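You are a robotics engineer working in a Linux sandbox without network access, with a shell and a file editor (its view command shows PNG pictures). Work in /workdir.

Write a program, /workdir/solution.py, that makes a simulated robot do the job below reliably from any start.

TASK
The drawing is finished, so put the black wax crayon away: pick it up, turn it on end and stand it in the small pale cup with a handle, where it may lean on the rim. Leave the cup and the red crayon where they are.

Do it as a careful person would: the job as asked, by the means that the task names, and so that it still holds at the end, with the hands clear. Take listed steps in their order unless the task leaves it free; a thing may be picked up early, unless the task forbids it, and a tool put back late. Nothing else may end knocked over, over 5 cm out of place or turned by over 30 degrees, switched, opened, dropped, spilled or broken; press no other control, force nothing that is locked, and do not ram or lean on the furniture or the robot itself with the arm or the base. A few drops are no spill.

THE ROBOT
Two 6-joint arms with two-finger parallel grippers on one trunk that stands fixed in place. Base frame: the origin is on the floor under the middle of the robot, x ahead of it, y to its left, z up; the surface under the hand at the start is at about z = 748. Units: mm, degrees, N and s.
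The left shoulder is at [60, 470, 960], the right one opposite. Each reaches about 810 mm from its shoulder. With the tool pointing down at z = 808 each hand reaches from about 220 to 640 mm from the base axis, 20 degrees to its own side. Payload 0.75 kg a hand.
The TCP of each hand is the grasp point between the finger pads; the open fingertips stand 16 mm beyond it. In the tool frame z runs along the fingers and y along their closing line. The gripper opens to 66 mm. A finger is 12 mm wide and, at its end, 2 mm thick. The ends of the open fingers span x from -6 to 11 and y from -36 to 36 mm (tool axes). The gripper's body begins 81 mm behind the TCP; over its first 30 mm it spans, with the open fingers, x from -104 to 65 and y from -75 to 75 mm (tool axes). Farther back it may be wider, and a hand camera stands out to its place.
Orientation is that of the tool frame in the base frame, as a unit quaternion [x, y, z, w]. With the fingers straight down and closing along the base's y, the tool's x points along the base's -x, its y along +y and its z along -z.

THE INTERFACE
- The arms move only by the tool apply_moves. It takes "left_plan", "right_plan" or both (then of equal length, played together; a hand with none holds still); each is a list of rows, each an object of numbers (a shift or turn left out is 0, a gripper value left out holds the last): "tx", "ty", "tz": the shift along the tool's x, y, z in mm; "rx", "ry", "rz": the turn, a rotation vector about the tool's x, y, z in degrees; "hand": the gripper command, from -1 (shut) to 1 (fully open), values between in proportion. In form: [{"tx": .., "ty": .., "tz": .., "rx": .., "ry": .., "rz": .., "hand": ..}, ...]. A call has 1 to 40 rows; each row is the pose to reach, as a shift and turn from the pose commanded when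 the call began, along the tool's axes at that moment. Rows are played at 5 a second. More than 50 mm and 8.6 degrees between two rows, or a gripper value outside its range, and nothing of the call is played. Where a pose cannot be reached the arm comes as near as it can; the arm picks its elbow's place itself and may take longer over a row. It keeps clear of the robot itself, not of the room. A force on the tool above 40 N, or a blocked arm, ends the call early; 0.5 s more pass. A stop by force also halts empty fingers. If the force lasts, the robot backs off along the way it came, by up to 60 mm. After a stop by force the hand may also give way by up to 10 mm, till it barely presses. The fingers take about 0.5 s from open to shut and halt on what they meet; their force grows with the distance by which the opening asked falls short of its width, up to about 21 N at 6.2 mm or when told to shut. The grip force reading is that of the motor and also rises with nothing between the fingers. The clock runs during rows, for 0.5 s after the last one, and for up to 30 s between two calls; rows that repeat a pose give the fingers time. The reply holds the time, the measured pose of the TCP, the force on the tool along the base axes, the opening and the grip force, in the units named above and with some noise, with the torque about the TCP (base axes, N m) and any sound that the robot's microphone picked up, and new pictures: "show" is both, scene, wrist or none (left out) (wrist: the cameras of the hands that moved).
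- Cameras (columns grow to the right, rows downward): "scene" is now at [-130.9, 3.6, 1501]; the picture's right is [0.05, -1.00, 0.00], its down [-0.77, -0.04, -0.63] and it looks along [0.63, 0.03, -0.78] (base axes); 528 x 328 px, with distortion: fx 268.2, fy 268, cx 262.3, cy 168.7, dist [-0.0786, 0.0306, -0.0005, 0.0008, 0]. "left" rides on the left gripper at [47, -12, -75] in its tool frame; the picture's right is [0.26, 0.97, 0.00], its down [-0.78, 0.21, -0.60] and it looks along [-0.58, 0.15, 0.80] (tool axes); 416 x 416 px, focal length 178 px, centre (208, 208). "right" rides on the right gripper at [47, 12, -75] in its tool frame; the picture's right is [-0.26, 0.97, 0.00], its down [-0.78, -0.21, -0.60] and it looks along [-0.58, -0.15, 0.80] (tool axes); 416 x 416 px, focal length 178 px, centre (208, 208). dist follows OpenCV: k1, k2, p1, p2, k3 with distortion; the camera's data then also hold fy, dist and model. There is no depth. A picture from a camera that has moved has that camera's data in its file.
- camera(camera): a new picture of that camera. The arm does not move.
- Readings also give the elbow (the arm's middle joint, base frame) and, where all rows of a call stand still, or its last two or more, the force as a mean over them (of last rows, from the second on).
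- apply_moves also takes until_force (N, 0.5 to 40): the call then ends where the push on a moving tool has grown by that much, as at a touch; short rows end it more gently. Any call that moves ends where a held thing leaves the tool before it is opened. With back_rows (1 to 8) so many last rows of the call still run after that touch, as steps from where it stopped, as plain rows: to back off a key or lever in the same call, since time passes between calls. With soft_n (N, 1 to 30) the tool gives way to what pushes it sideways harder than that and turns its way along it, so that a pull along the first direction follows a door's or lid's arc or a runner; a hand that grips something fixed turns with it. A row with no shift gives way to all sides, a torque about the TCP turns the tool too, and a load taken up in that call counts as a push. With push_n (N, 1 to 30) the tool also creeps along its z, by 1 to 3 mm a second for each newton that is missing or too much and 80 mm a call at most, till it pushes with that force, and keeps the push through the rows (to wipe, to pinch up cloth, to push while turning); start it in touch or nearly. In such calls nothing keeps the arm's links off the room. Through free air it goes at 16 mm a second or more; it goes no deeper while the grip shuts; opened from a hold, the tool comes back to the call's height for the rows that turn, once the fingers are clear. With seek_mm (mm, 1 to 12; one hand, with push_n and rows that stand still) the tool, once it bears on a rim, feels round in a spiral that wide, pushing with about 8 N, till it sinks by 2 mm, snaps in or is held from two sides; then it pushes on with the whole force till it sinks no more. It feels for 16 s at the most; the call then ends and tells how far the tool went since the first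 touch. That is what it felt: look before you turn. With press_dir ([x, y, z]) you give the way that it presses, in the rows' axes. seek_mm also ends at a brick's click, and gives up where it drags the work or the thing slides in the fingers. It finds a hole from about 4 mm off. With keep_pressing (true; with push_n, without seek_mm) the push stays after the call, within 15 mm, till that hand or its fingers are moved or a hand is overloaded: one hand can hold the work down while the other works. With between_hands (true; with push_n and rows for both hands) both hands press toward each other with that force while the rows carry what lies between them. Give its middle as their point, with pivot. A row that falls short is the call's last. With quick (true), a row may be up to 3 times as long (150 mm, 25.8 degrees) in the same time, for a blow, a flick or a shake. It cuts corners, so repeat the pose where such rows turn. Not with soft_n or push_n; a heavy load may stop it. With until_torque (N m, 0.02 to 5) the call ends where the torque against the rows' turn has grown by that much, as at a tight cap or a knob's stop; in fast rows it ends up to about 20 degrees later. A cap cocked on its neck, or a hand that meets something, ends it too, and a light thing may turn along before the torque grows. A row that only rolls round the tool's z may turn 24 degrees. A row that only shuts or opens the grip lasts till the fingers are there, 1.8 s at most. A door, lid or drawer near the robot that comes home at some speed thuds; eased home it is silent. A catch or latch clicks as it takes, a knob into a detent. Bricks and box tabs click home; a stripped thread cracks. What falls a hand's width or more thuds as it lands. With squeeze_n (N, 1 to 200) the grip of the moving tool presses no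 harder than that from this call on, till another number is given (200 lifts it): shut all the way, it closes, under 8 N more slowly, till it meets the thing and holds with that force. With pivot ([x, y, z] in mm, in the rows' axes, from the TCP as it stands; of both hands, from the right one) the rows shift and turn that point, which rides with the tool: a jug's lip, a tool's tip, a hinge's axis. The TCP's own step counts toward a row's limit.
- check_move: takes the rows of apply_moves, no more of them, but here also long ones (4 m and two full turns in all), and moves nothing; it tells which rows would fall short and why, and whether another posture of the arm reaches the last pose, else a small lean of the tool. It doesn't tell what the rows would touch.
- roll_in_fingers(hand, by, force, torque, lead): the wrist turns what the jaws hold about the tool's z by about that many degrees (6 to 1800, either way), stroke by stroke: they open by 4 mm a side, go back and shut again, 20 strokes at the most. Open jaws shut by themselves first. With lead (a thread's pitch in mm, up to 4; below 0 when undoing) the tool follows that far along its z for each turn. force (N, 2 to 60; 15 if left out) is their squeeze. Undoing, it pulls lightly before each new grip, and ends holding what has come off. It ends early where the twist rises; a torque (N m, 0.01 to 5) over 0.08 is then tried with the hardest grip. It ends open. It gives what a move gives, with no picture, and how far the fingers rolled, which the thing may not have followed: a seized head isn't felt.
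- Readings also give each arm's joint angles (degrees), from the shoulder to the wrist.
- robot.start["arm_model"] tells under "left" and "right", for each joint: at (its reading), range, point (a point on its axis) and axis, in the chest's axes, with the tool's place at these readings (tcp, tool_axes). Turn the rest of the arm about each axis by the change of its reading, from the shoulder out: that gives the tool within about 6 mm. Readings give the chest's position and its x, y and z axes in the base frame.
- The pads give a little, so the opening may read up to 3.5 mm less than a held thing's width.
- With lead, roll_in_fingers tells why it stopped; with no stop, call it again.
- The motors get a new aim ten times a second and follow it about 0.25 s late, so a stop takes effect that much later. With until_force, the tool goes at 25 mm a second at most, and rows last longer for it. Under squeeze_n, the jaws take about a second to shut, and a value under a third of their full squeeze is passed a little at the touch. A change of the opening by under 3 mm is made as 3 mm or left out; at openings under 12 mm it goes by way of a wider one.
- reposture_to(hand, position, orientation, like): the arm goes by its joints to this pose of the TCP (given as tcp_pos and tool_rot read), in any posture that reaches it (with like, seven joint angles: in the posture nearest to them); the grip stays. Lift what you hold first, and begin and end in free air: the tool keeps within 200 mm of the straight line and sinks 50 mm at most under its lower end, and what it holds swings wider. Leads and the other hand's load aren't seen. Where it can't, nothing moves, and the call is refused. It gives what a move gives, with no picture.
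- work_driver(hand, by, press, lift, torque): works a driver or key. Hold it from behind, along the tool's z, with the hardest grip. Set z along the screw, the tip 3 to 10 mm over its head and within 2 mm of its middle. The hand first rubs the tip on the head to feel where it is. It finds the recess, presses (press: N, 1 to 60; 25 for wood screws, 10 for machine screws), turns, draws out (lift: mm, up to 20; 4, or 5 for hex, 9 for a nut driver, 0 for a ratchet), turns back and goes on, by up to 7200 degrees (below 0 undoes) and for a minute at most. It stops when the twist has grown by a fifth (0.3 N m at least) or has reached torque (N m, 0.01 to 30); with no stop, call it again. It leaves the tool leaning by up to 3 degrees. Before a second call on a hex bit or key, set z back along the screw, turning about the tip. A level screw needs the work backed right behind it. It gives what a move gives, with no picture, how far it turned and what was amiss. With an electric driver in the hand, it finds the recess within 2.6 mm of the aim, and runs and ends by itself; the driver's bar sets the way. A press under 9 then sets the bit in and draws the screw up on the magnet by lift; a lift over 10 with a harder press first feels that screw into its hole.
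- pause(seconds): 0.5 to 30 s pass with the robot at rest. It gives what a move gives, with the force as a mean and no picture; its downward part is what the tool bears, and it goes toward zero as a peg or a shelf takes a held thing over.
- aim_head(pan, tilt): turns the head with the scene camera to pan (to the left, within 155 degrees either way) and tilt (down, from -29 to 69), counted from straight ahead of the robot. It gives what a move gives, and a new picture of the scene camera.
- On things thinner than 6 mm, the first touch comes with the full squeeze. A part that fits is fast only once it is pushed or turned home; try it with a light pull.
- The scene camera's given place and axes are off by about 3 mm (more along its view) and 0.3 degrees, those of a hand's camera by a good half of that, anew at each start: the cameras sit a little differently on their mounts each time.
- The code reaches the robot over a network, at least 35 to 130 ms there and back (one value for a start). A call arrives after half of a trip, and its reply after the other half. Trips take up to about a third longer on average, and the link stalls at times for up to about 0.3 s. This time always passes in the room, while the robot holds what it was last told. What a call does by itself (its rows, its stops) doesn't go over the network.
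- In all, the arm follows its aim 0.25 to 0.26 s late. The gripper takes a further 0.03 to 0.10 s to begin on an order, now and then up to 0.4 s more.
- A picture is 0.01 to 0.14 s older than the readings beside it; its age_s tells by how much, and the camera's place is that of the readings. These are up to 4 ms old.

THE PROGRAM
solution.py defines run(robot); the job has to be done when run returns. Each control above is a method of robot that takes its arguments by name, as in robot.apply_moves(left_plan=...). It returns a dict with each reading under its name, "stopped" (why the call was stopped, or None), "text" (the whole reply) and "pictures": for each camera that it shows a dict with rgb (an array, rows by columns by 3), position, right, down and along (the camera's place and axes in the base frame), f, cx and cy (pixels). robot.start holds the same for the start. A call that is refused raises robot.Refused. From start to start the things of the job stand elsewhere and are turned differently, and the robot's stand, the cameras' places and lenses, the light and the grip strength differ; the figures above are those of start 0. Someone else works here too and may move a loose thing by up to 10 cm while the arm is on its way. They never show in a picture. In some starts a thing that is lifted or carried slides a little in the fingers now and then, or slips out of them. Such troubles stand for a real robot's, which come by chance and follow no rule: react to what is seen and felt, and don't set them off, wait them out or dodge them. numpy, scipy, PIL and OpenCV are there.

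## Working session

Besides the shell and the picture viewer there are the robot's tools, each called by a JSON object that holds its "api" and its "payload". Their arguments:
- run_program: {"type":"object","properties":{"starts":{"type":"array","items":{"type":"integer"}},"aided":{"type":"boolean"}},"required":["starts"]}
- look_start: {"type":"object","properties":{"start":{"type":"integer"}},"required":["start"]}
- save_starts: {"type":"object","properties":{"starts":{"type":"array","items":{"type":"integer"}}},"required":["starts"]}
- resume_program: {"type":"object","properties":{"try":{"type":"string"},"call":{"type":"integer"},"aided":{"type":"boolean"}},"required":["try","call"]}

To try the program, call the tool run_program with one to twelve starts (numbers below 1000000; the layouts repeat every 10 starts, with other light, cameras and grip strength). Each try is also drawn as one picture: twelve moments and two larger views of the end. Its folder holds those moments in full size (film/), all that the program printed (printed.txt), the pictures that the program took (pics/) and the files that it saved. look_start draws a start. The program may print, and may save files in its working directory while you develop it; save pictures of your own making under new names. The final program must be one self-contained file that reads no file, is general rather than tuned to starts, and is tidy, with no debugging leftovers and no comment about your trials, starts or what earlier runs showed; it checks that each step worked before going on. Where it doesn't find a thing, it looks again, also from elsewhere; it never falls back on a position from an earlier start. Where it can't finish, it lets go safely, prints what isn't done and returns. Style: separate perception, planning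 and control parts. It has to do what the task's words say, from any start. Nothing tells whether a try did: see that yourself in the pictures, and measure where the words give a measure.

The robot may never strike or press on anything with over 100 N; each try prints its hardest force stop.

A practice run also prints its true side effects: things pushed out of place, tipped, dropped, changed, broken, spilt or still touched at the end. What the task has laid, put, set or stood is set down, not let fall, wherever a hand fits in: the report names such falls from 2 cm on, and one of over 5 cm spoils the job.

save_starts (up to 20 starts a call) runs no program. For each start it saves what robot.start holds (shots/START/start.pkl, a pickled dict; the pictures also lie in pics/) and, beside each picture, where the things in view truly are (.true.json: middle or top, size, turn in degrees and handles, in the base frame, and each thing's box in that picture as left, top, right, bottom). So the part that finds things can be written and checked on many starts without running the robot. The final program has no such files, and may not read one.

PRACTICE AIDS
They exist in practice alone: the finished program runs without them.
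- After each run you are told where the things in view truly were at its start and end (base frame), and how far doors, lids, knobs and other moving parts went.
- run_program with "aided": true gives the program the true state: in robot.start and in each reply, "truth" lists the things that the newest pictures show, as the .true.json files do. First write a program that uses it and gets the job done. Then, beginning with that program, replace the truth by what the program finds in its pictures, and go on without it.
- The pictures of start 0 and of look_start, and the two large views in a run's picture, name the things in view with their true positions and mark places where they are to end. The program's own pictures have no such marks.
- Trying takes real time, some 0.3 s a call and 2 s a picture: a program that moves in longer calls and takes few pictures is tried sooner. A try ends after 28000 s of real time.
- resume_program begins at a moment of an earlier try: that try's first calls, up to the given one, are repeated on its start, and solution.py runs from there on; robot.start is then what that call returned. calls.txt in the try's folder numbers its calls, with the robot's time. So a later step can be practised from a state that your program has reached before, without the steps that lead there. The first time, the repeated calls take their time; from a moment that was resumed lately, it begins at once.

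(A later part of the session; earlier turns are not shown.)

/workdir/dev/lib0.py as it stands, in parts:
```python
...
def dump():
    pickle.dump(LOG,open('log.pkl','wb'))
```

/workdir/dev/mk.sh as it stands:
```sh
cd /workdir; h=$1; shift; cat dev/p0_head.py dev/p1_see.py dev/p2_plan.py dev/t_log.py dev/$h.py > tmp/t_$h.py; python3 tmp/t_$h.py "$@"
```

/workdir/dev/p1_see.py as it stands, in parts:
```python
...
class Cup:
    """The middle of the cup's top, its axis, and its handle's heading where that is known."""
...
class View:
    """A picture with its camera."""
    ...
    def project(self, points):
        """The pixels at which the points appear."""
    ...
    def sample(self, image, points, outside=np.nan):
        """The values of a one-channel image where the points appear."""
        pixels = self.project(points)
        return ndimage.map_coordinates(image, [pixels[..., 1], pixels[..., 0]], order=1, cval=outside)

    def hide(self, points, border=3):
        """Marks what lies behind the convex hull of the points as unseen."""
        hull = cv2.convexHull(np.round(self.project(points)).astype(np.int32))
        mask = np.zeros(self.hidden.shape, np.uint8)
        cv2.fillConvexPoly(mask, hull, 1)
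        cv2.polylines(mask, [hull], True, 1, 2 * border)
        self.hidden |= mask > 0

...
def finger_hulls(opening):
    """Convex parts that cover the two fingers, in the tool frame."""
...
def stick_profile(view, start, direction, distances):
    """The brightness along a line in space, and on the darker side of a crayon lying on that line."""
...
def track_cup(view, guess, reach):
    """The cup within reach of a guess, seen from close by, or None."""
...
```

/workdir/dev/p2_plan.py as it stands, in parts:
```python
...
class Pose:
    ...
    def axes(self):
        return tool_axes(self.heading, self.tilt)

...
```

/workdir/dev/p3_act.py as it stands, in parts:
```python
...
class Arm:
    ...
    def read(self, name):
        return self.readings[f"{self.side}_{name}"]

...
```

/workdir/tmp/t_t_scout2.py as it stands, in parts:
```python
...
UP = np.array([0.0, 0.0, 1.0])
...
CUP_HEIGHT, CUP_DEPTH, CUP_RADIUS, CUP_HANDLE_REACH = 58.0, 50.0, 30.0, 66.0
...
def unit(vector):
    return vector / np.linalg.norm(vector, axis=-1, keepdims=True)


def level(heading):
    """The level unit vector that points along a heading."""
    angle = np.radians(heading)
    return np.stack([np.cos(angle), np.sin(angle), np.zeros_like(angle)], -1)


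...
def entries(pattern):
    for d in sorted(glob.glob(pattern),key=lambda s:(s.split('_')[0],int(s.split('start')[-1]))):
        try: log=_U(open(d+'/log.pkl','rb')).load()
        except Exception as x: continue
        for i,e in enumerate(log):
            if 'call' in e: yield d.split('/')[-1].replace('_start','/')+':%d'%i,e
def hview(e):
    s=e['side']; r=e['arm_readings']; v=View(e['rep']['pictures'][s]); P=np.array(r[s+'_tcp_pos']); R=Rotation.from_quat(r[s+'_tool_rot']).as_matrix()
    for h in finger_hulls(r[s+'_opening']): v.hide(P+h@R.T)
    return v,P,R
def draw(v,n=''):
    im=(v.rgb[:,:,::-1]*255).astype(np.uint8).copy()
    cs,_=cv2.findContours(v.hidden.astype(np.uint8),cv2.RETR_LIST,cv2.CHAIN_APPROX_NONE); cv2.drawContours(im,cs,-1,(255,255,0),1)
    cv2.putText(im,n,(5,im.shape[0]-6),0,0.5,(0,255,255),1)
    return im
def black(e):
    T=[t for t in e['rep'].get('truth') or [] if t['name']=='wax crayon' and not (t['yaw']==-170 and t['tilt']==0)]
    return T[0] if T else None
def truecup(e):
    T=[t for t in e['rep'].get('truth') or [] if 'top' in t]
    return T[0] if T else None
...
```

View /workdir/tmp/m.png

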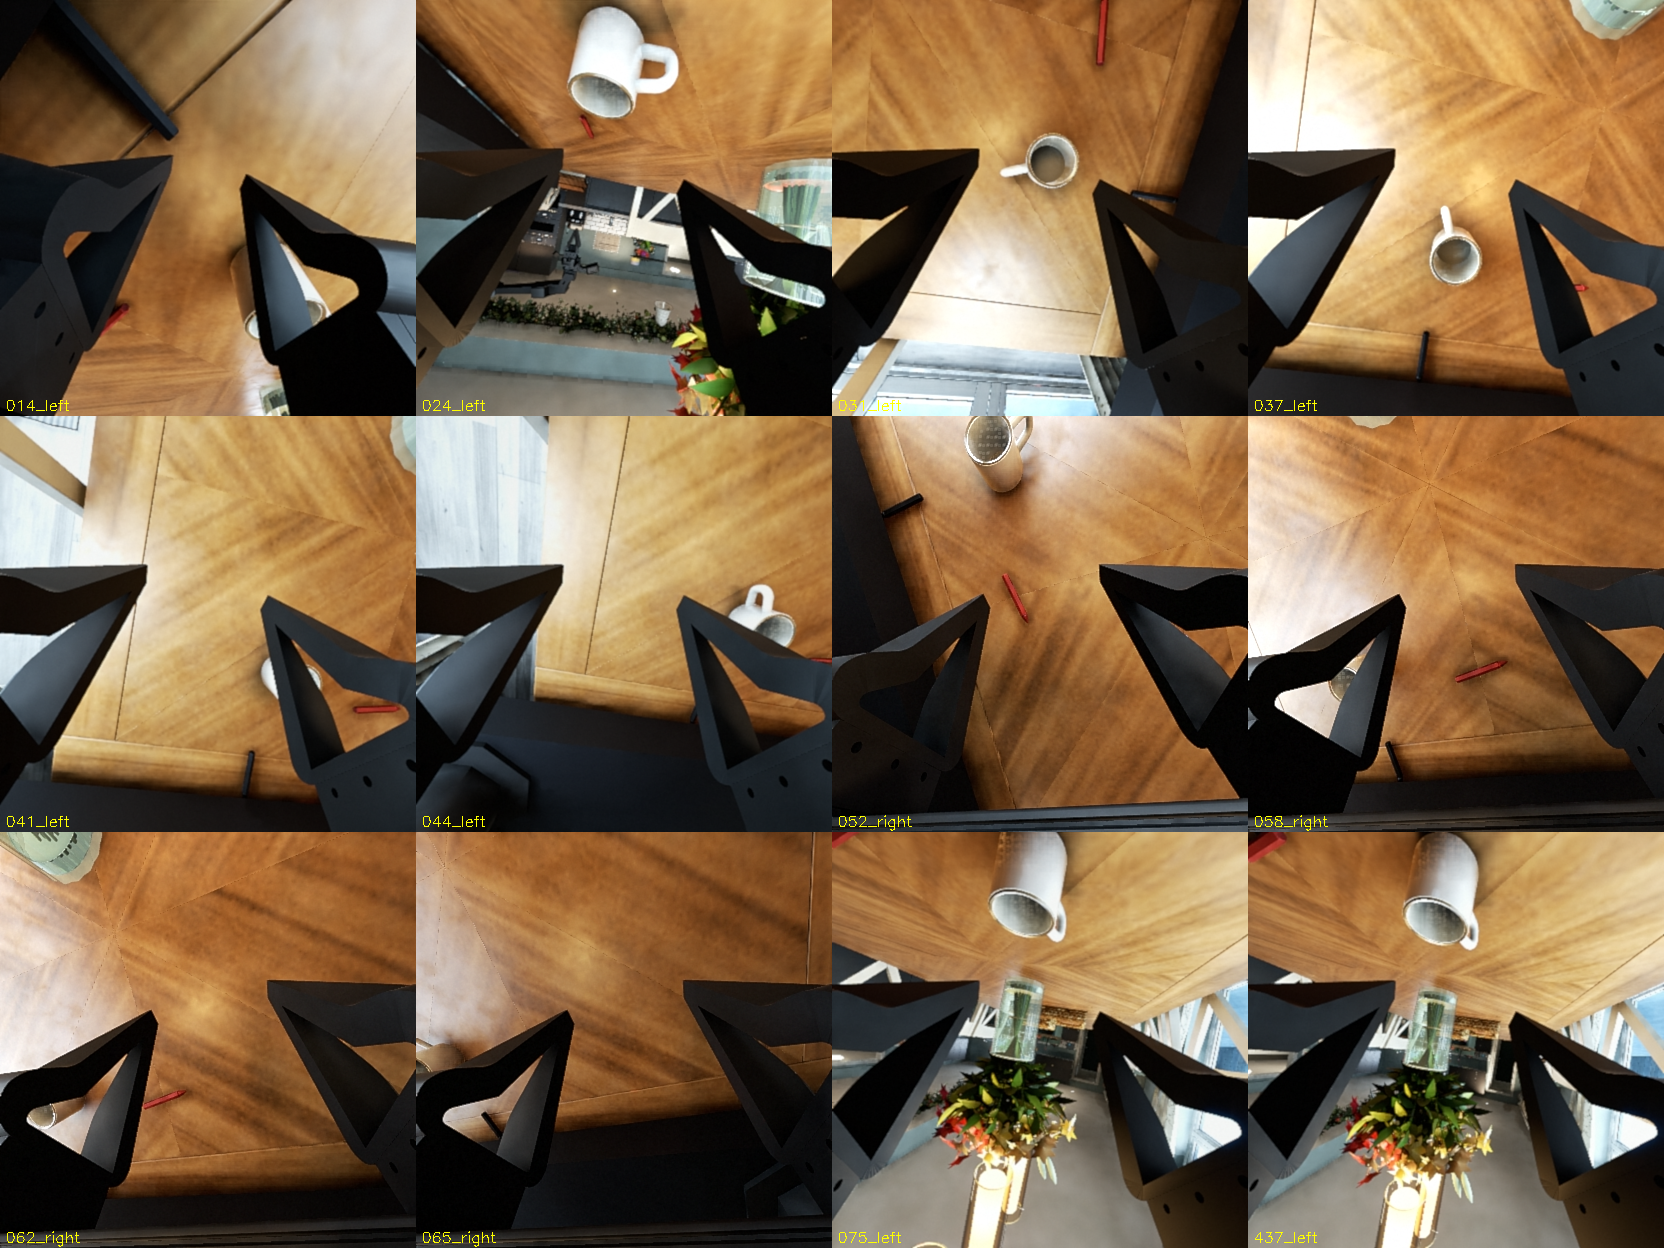

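```bash
cd /workdir; cat > dev/t_205.py <<'E'
import json
def load(run,n):
    j=json.load(open(f'runs/{run}/pics/{n}.json')); j['rgb']=cv2.imread(f'runs/{run}/pics/{n}.png')[:,:,::-1]; v=View(j)
    side=n.split('_')[1]
    if side!='scene':
        s=1 if side=='left' else -1
        A=np.array([[0.26*s,0.97,0],[-0.78,0.21*s,-0.6],[-0.58,0.15*s,0.8]]); R=v.axes.T@A; U,_,V=np.linalg.svd(R); R=U@V
        P=v.position-R@np.array([47,-12*s,-75.])
        for h in finger_hulls(66.): v.hide(P+h@R.T)
    return v
if sys.argv[1:]==['cup']:
  ims=[]
  for n in ('075_left','437_left'):
    v=load('028_start205',n); cup=track_cup(v,Cup(np.array([376,91,806.]),UP),45.)
    ring=lambda r,s: r*level(np.arange(0.,360.,s)); mid=np.zeros((1,3)); best=(0,)
    for foot in cup.rim-CUP_DEPTH*cup.axis+np.r_[mid,ring(19,30)]:
        for p in cup.rim+np.r_[mid,ring(9,15),ring(18,15)]:
            on,b=stick_profile(v,p,unit(p-foot),np.arange(-8.,17.,1.5)); d=np.nan_to_num(np.clip(1-(on+.02)/(b+1e-3),0,1)).mean()
            if d>best[0]: best=(d,foot,p,on*100,b*100)
    print(n,cup,best); im=draw(v,n)
    for q in v.project(cup.rim+ring(29,10)).round().astype(int): im[q[1],q[0]]=(0,255,0)
    for q in v.project(best[2]+np.arange(-8.,17.,1.5)[:,None]*unit(best[2]-best[1])).round().astype(int): im[q[1],q[0]]=(0,0,255)
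    ims.append(cv2.resize(im[:260,80:300],None,fx=3,fy=3,interpolation=cv2.INTER_NEAREST))
  cv2.imwrite('tmp/m.png',np.concatenate(ims,1))
E
sh dev/mk.sh t_205 cup
```

```text
075_left Cup(rim=array([375.7, 101.3, 807.9]), axis=array([-0., -0.,  1.]), handle=None) (np.float32(0.4048241), array([385.4,  85.2, 757.9]), array([366.7, 116.9, 807.9]), array([24.8, 25.4, 24.4, 25.2, 26.4, 27.7, 29.2, 29.4, 29.8, 30.4, 30.8, 31.7, 34.2, 36.4, 37.4, 39.3, 40.4], dtype=float32), array([50.7, 50.5, 49.7, 49.9, 50.7, 51.7, 52.6, 54. , 55.3, 56.6, 58.4, 58.7, 58.9, 57.8, 57.1, 57.7, 59.4], dtype=float32))
437_left Cup(rim=array([374.5, 100.2, 807. ]), axis=array([ 0., -0.,  1.]), handle=None) (np.float32(0.5128137), array([382. ,  84.5, 757.1]), array([361.8, 112.9, 807. ]), array([22.6, 20.7, 17.4, 16.6, 17.9, 20.1, 21.3, 21.1, 20.4, 20.9, 22.3, 24. , 26. , 27.9, 29.9, 32.1, 33.6], dtype=float32), array([50.4, 50.8, 52.2, 51.6, 49.5, 48. , 48.3, 49. , 49.7, 50.1, 50.1, 50.7, 52.2, 54. , 55.4, 56.3, 55.7], dtype=float32))
```

View /workdir/tmp/m.png

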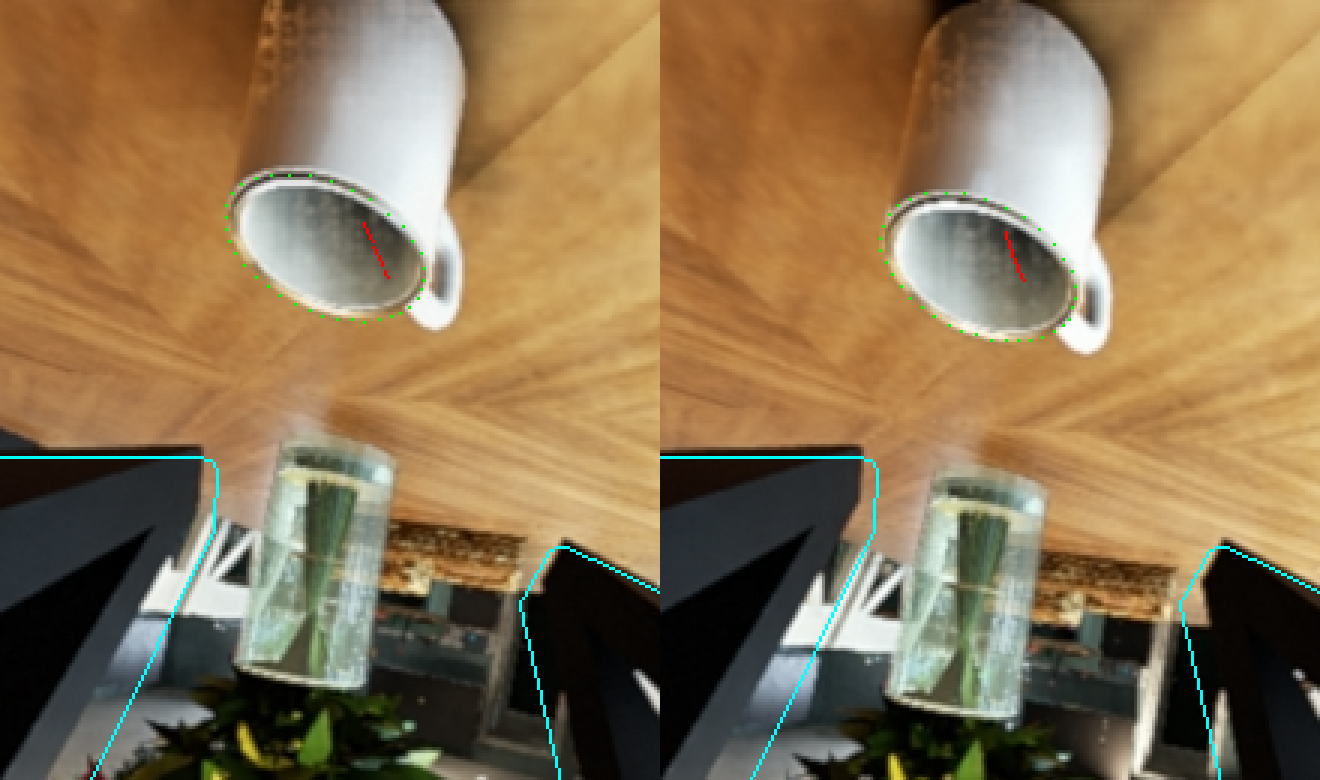

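```bash
cd /workdir; cat > dev/t_in2.py <<'E'
exec(open('dev/t_205.py').read().split("if sys.argv")[0])
out=[]
for n,e in entries('runs/0[12]*'):
    if e['call']!='camera' or e['rep'].get('truth') is None: continue
    tag=e['tag']; t=black(e); tc=truecup(e)
    if not ('look<stand_in_cup' in tag or 'look_into_cup' in tag or tag.startswith('look<steer_into_cup')) or tc is None: continue
    v,P,R=hview(e)
    cup=track_cup(v,Cup(*e['cup']),20.) if 'cup' in e else track_cup(v,Cup(np.array(tc['top'])+51*UP,UP),45.)
    if cup is None: continue
    inside=t is not None and np.linalg.norm(np.array(t['centre'][:2])-tc['top'][:2])<30 and t['centre'][2]<803
    out.append((n,tag,inside,v,cup))
import os
for f in sorted(os.listdir('runs/028_start205/pics')):
    if f.endswith('png') and 'scene' not in f and not f.startswith('000'):
        v=load('028_start205',f[:-4])
        if v.axes[2,2]>-0.6:
            cup=track_cup(v,Cup(np.array([376,91,806.]),UP),45.)
            if cup: out.append(('205:'+f,'look_into_cup',False,v,cup))
for o in out: o[3].rgb=(o[3].rgb*255).round().astype(np.uint8); o[3].brightness=None
pickle.dump([(n,tag,i,v.__dict__,c.__dict__) for n,tag,i,v,c in out],open('tmp/incup.pkl','wb')); print(len(out),sum(o[2] for o in out))
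E
sh dev/mk.sh t_in2
```

```text
630 102
```

```bash
cd /workdir; cat > dev/t_in3.py <<'E'
D=pickle.load(open('tmp/incup.pkl','rb'))
ring=lambda r,s: r*level(np.arange(0.,360.,s)); mid=np.zeros((1,3))
rows=[]
for n,tag,inside,vd,cd in D:
    v=View.__new__(View); v.__dict__.update(vd); v.rgb=v.rgb.astype(np.float32)/255; cup=Cup(**cd)
    br=cv2.GaussianBlur(v.rgb[...,0],(0,0),0.6)
    tint=cv2.GaussianBlur(v.rgb[...,0]-0.6*v.rgb[...,2],(0,0),0.7)
    feet=cup.rim-CUP_DEPTH*cup.axis+np.r_[mid,ring(19,30)]
    pas=cup.rim+np.r_[mid,ring(5,30),ring(10,15),ring(15,10),ring(19.5,6)]
    F=np.repeat(feet,len(pas),0); Pp=np.tile(pas,(len(feet),1)); d=unit(Pp-F)
    pts=Pp[:,None]+np.arange(-8.,17.,3)[:,None]*d[:,None]; a=unit(np.cross(d,Pp-v.position))[:,None]
    row=[]
    for img in (np.log(br+0.03),np.log(np.maximum(tint,0)+0.03)):
        for gap in (3.0,2.0):
            s=[np.nan_to_num(np.tanh(v.sample(img,pts+sd*(4.5+gap)*a)-v.sample(img,pts+sd*(4.5-gap)*a))).mean(1) for sd in (-1,1)]
            row+=[np.mean(s,0).max(),np.min(s,0).max()]
    rows.append((n,tag,inside,np.array(row)*100))
for sel,name in ((lambda t:True,'all'),(lambda t:'look<steer' not in t,'no steer')):
  pos=np.array([r[3] for r in rows if r[2] and sel(r[1])]); neg=np.array([r[3] for r in rows if not r[2] and sel(r[1])])
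  print(name,len(pos),len(neg)); print(np.sort(pos,0)[:5]); print(np.sort(neg,0)[::-1][:8])
for r in sorted([r for r in rows if r[2]],key=lambda r:r[3][1])[:5]: print('pos',*r)
for r in sorted([r for r in rows if not r[2]],key=lambda r:-r[3][1])[:12]: print('neg',*r)
E
sh dev/mk.sh t_in3
```

```text
all 102 528
[[64.8 53.4 57.3 45.3 66.7 59.  63.4 50.5]
 [65.8 55.6 60.5 48.1 69.3 64.  64.7 57. ]
 [66.4 57.  62.  50.3 71.3 64.  65.2 59.9]
 [67.1 57.5 62.9 53.3 71.4 65.2 65.2 60. ]
 [67.7 59.9 64.5 54.1 72.  65.7 66.5 60.8]]
[[98.6 98.2 96.9 96.5 97.8 97.4 97.1 96.9]
 [98.4 98.2 96.8 96.  97.7 97.3 95.6 95. ]
 [98.3 98.1 96.7 96.  97.3 97.1 95.2 94.6]
 [98.3 98.1 96.3 95.7 97.1 96.9 95.  94.6]
 [98.2 98.1 96.3 95.6 96.9 96.7 95.  94.3]
 [98.2 98.1 95.9 95.6 96.8 96.5 94.9 93.9]
 [98.2 97.9 95.7 95.4 96.8 96.4 94.8 93.8]
 [98.2 97.9 95.6 94.8 96.6 96.4 94.6 93.8]]
no steer 102 75
[[64.8 53.4 57.3 45.3 66.7 59.  63.4 50.5]
 [65.8 55.6 60.5 48.1 69.3 64.  64.7 57. ]
 [66.4 57.  62.  50.3 71.3 64.  65.2 59.9]
 [67.1 57.5 62.9 53.3 71.4 65.2 65.2 60. ]
 [67.7 59.9 64.5 54.1 72.  65.7 66.5 60.8]]
[[97.4 97.2 94.9 94.3 96.9 96.4 95.  93.8]
 [97.  96.2 93.7 92.5 96.4 96.1 93.9 93.5]
 [96.5 95.7 93.2 90.3 95.5 94.9 93.2 91.1]
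 [95.6 94.  92.6 90.2 95.2 94.8 92.1 89.9]
 [95.4 93.  92.6 89.4 94.7 93.3 91.7 88.4]
 [94.9 91.8 91.3 87.7 94.6 93.1 90.5 87.2]
 [93.9 91.7 90.5 87.  92.1 89.7 89.9 85.7]
 [93.5 91.  89.  86.8 91.6 88.9 89.8 85.7]]
pos 012/39:59 look<stand_in_cup<deliver True [66.4 53.4 62.  48.1 72.7 59.  63.4 50.5]
pos 013/49:76 look<stand_in_cup<stand_in_cup<deliver<deliver True [67.1 55.6 60.5 45.3 80.4 73.7 69.7 61.3]
pos 011/28:47 look<stand_in_cup<deliver True [64.8 57.  68.2 65.4 71.4 68.9 70.2 66.3]
pos 021/48:71 look<stand_in_cup<stand_in_cup<deliver<deliver True [71.6 57.5 65.6 50.3 82.5 74.8 73.  63.4]
pos 013/48:51 look<stand_in_cup<stand_in_cup<deliver<deliver True [67.7 59.9 57.3 55.2 71.3 65.7 67.  60. ]
neg 017/39:33 look<steer_into_cup<deliver False [98.4 98.2 92.4 92.4 95.6 95.1 86.5 86.2]
neg 011/26:44 look<steer_into_cup<deliver False [98.3 98.2 94.9 92.9 96.5 95.8 91.7 89.3]
neg 023/116:55 look<steer_into_cup<deliver False [98.2 98.1 95.2 92.5 97.1 97.1 93.5 91.2]
neg 017/69:33 look<steer_into_cup<deliver False [98.6 98.1 96.9 95.4 96.1 94.1 92.4 88.8]
neg 017/39:37 look<steer_into_cup<deliver False [98.1 98.1 95.9 95.7 96.6 96.4 93.7 92.6]
neg 011/16:40 look<steer_into_cup<deliver False [98.2 98.1 95.1 94.3 96.5 95.9 93.5 91.5]
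neg 017/39:31 look<steer_into_cup<deliver False [98.2 97.9 89.2 84.  95.  94.  83.8 78.8]
neg 012/39:36 look<steer_into_cup<deliver False [98.2 97.9 93.6 93.3 95.5 94.9 88.4 86.8]
neg 011/16:38 look<steer_into_cup<deliver False [98.3 97.7 94.7 93.4 94.5 93.5 89.3 87.7]
neg 013/61:36 look<steer_into_cup<steer_into_cup<deliver<deliver False [98.1 97.7 92.6 87.  95.7 95.  89.  81.1]
neg 011/16:43 look<steer_into_cup<deliver False [97.6 97.5 93.9 91.4 95.  94.7 91.4 88.5]
neg 020/103:46 look<steer_into_cup<deliver False [97.6 97.5 96.8 96.5 97.7 97.3 95.6 94.6]
```

```bash
cd /workdir; cat >> dev/t_in3.py <<'E'
print()
N=sorted([r for r in rows if not r[2] and 'look<steer' not in r[1]],key=lambda r:-r[3][7])
for r in N[:45]: print('neg',r[0],r[1][:22],r[3])
ims=[]
DD={d[0]:d for d in D}
for r in N[:24]:
    vd=DD[r[0]][3]; v=View.__new__(View); v.__dict__.update(vd); u=v.project(DD[r[0]][4]['rim']).astype(int)
    im=cv2.copyMakeBorder(v.rgb[:,:,::-1].copy(),70,70,70,70,0)[u[1]:u[1]+140,u[0]:u[0]+140]; im=cv2.resize(im,None,fx=1.8,fy=1.8)
    cv2.putText(im,r[0]+' %d'%r[3][7],(2,245),0,0.5,(0,255,255),1); ims.append(im)
cv2.imwrite('tmp/m.png',np.concatenate([np.concatenate(ims[i:i+6],1) for i in range(0,24,6)],0))
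E
sh dev/mk.sh t_in3 | tail -45
```

```text
neg 010/22:41 look<stand_in_cup<deli [87.9 87.6 85.4 84.3 96.4 96.1 95.  93.8]
neg 010/22:43 look<stand_in_cup<deli [92.9 90.6 87.2 87.  95.5 94.9 93.9 93.5]
neg 010/19:101 look<stand_in_cup<deli [96.5 95.7 93.2 92.5 94.6 93.1 91.7 91.1]
neg 010/22:38 look<stand_in_cup<deli [88.6 87.4 81.1 77.  96.9 96.4 93.2 89.9]
neg 010/19:99 look<stand_in_cup<deli [97.4 97.2 94.9 94.3 95.2 94.8 92.1 88.4]
neg 010/21:45 look<stand_in_cup<deli [93.4 91.7 92.6 90.2 91.5 88.9 89.9 87.2]
neg 010/17:53 look<stand_in_cup<deli [93.5 88.8 91.3 87.7 90.7 84.9 88.4 85.7]
neg 010/21:47 look<stand_in_cup<deli [93.9 89.9 93.7 90.3 90.1 84.1 89.6 85.7]
neg 010/17:50 look<stand_in_cup<deli [93.2 88.6 92.6 86.8 91.6 86.7 90.5 84.6]
neg 010/15:145 look<stand_in_cup<deli [92.  88.9 87.6 86.7 91.6 87.3 89.8 84.1]
neg 010/17:44 look<stand_in_cup<deli [93.1 91.  90.5 89.4 89.1 85.1 86.  82.7]
neg 010/25:40 look<stand_in_cup<deli [97.  96.2 88.6 83.3 94.7 93.3 86.7 82.5]
neg 010/14:27 look<stand_in_cup<deli [95.4 94.  88.8 84.1 92.1 89.7 84.1 77.5]
neg 010/25:42 look<stand_in_cup<deli [93.4 90.  89.  82.2 87.3 80.6 82.9 73. ]
neg 010/19:96 look<stand_in_cup<deli [90.3 85.6 82.3 74.  88.4 83.7 81.1 72.5]
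neg 010/18:56 look<stand_in_cup<deli [95.6 93.  83.6 80.4 90.9 88.3 78.8 72. ]
neg 010/21:42 look<stand_in_cup<deli [92.8 88.2 82.9 74.8 90.2 84.8 80.  71.6]
neg 010/18:54 look<stand_in_cup<deli [94.9 91.8 88.  78.6 91.3 86.3 82.8 71.1]
neg 010/18:51 look<stand_in_cup<deli [87.7 83.4 80.5 77.6 83.9 78.3 74.  70.3]
neg 010/14:30 look<stand_in_cup<deli [88.6 86.3 88.2 82.4 84.8 83.7 79.  69.5]
neg 010/25:36 look<stand_in_cup<deli [57.7 54.9 47.2 43.9 59.5 56.5 48.4 46.7]
neg 024/131:125 look<look_into_cup [43.2 26.  33.7 20.4 54.3 34.6 46.6 27.8]
neg 024/131:139 look<look_into_cup [50.3 29.5 40.8 21.2 53.4 37.  45.5 27.2]
neg 205:437_left.png look_into_cup [57.2 38.4 42.5 29.7 51.4 34.5 38.6 26.3]
neg 024/131:208 look<look_into_cup [36.9 28.5 25.7 19.4 55.8 35.1 45.1 26. ]
neg 024/131:61 look<look_into_cup [36.  20.5 26.1 14.3 48.2 34.2 39.5 24.3]
neg 024/131:323 look<look_into_cup [54.6 26.6 46.1 22.4 50.7 29.3 44.7 23.4]
neg 026/131:7 look<look_into_cup [30.9 22.2 21.3 14.  52.4 31.  42.9 22.7]
neg 024/131:82 look<look_into_cup [40.7 31.9 26.5 23.  38.9 30.4 27.7 21.5]
neg 024/131:274 look<look_into_cup [38.8 22.  27.4 15.9 51.3 28.4 42.5 21.5]
neg 024/122:123 look<look_into_cup [36.1 33.3 25.  22.7 31.5 30.4 22.4 21.2]
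neg 024/122:543 look<look_into_cup [36.6 33.  26.7 21.6 33.2 30.9 23.2 20.7]
neg 024/131:39 look<look_into_cup [28.  21.2 18.2 13.8 49.  28.7 40.1 20.7]
neg 024/131:231 look<look_into_cup [43.7 18.8 32.2 12.3 56.3 29.6 47.5 19.7]
neg 205:171_left.png look_into_cup [34.6 17.5 30.8 19.8 40.9 18.8 33.6 19.6]
neg 024/122:249 look<look_into_cup [34.4 26.8 23.1 22.1 30.7 25.2 21.1 18.9]
neg 024/131:194 look<look_into_cup [45.2 23.7 35.1 21.6 43.5 22.4 37.  18.7]
neg 205:124_left.png look_into_cup [46.9 24.7 37.5 19.2 41.1 24.6 32.3 18.2]
neg 024/123:395 look<look_into_cup [32.8 19.6 25.5 22.5 24.4 16.3 21.8 18.1]
neg 024/122:459 look<look_into_cup [42.6 28.2 34.5 21.8 39.1 21.  34.8 17.3]
neg 024/131:152 look<look_into_cup [37.8 23.  26.3 16.7 39.2 24.6 28.5 16.9]
neg 205:075_left.png look_into_cup [45.7 32.2 33.7 23.6 35.4 24.  26.4 16.8]
neg 011/13:19 look<look_into_cup [49.3 30.3 40.5 21.2 43.9 27.9 38.2 16.2]
neg 205:306_left.png look_into_cup [30.6 21.6 23.1 16.1 29.2 19.4 22.5 16.2]
neg 205:350_left.png look_into_cup [25.2 22.  19.3 19.3 31.4 19.8 23.8 16. ]
```

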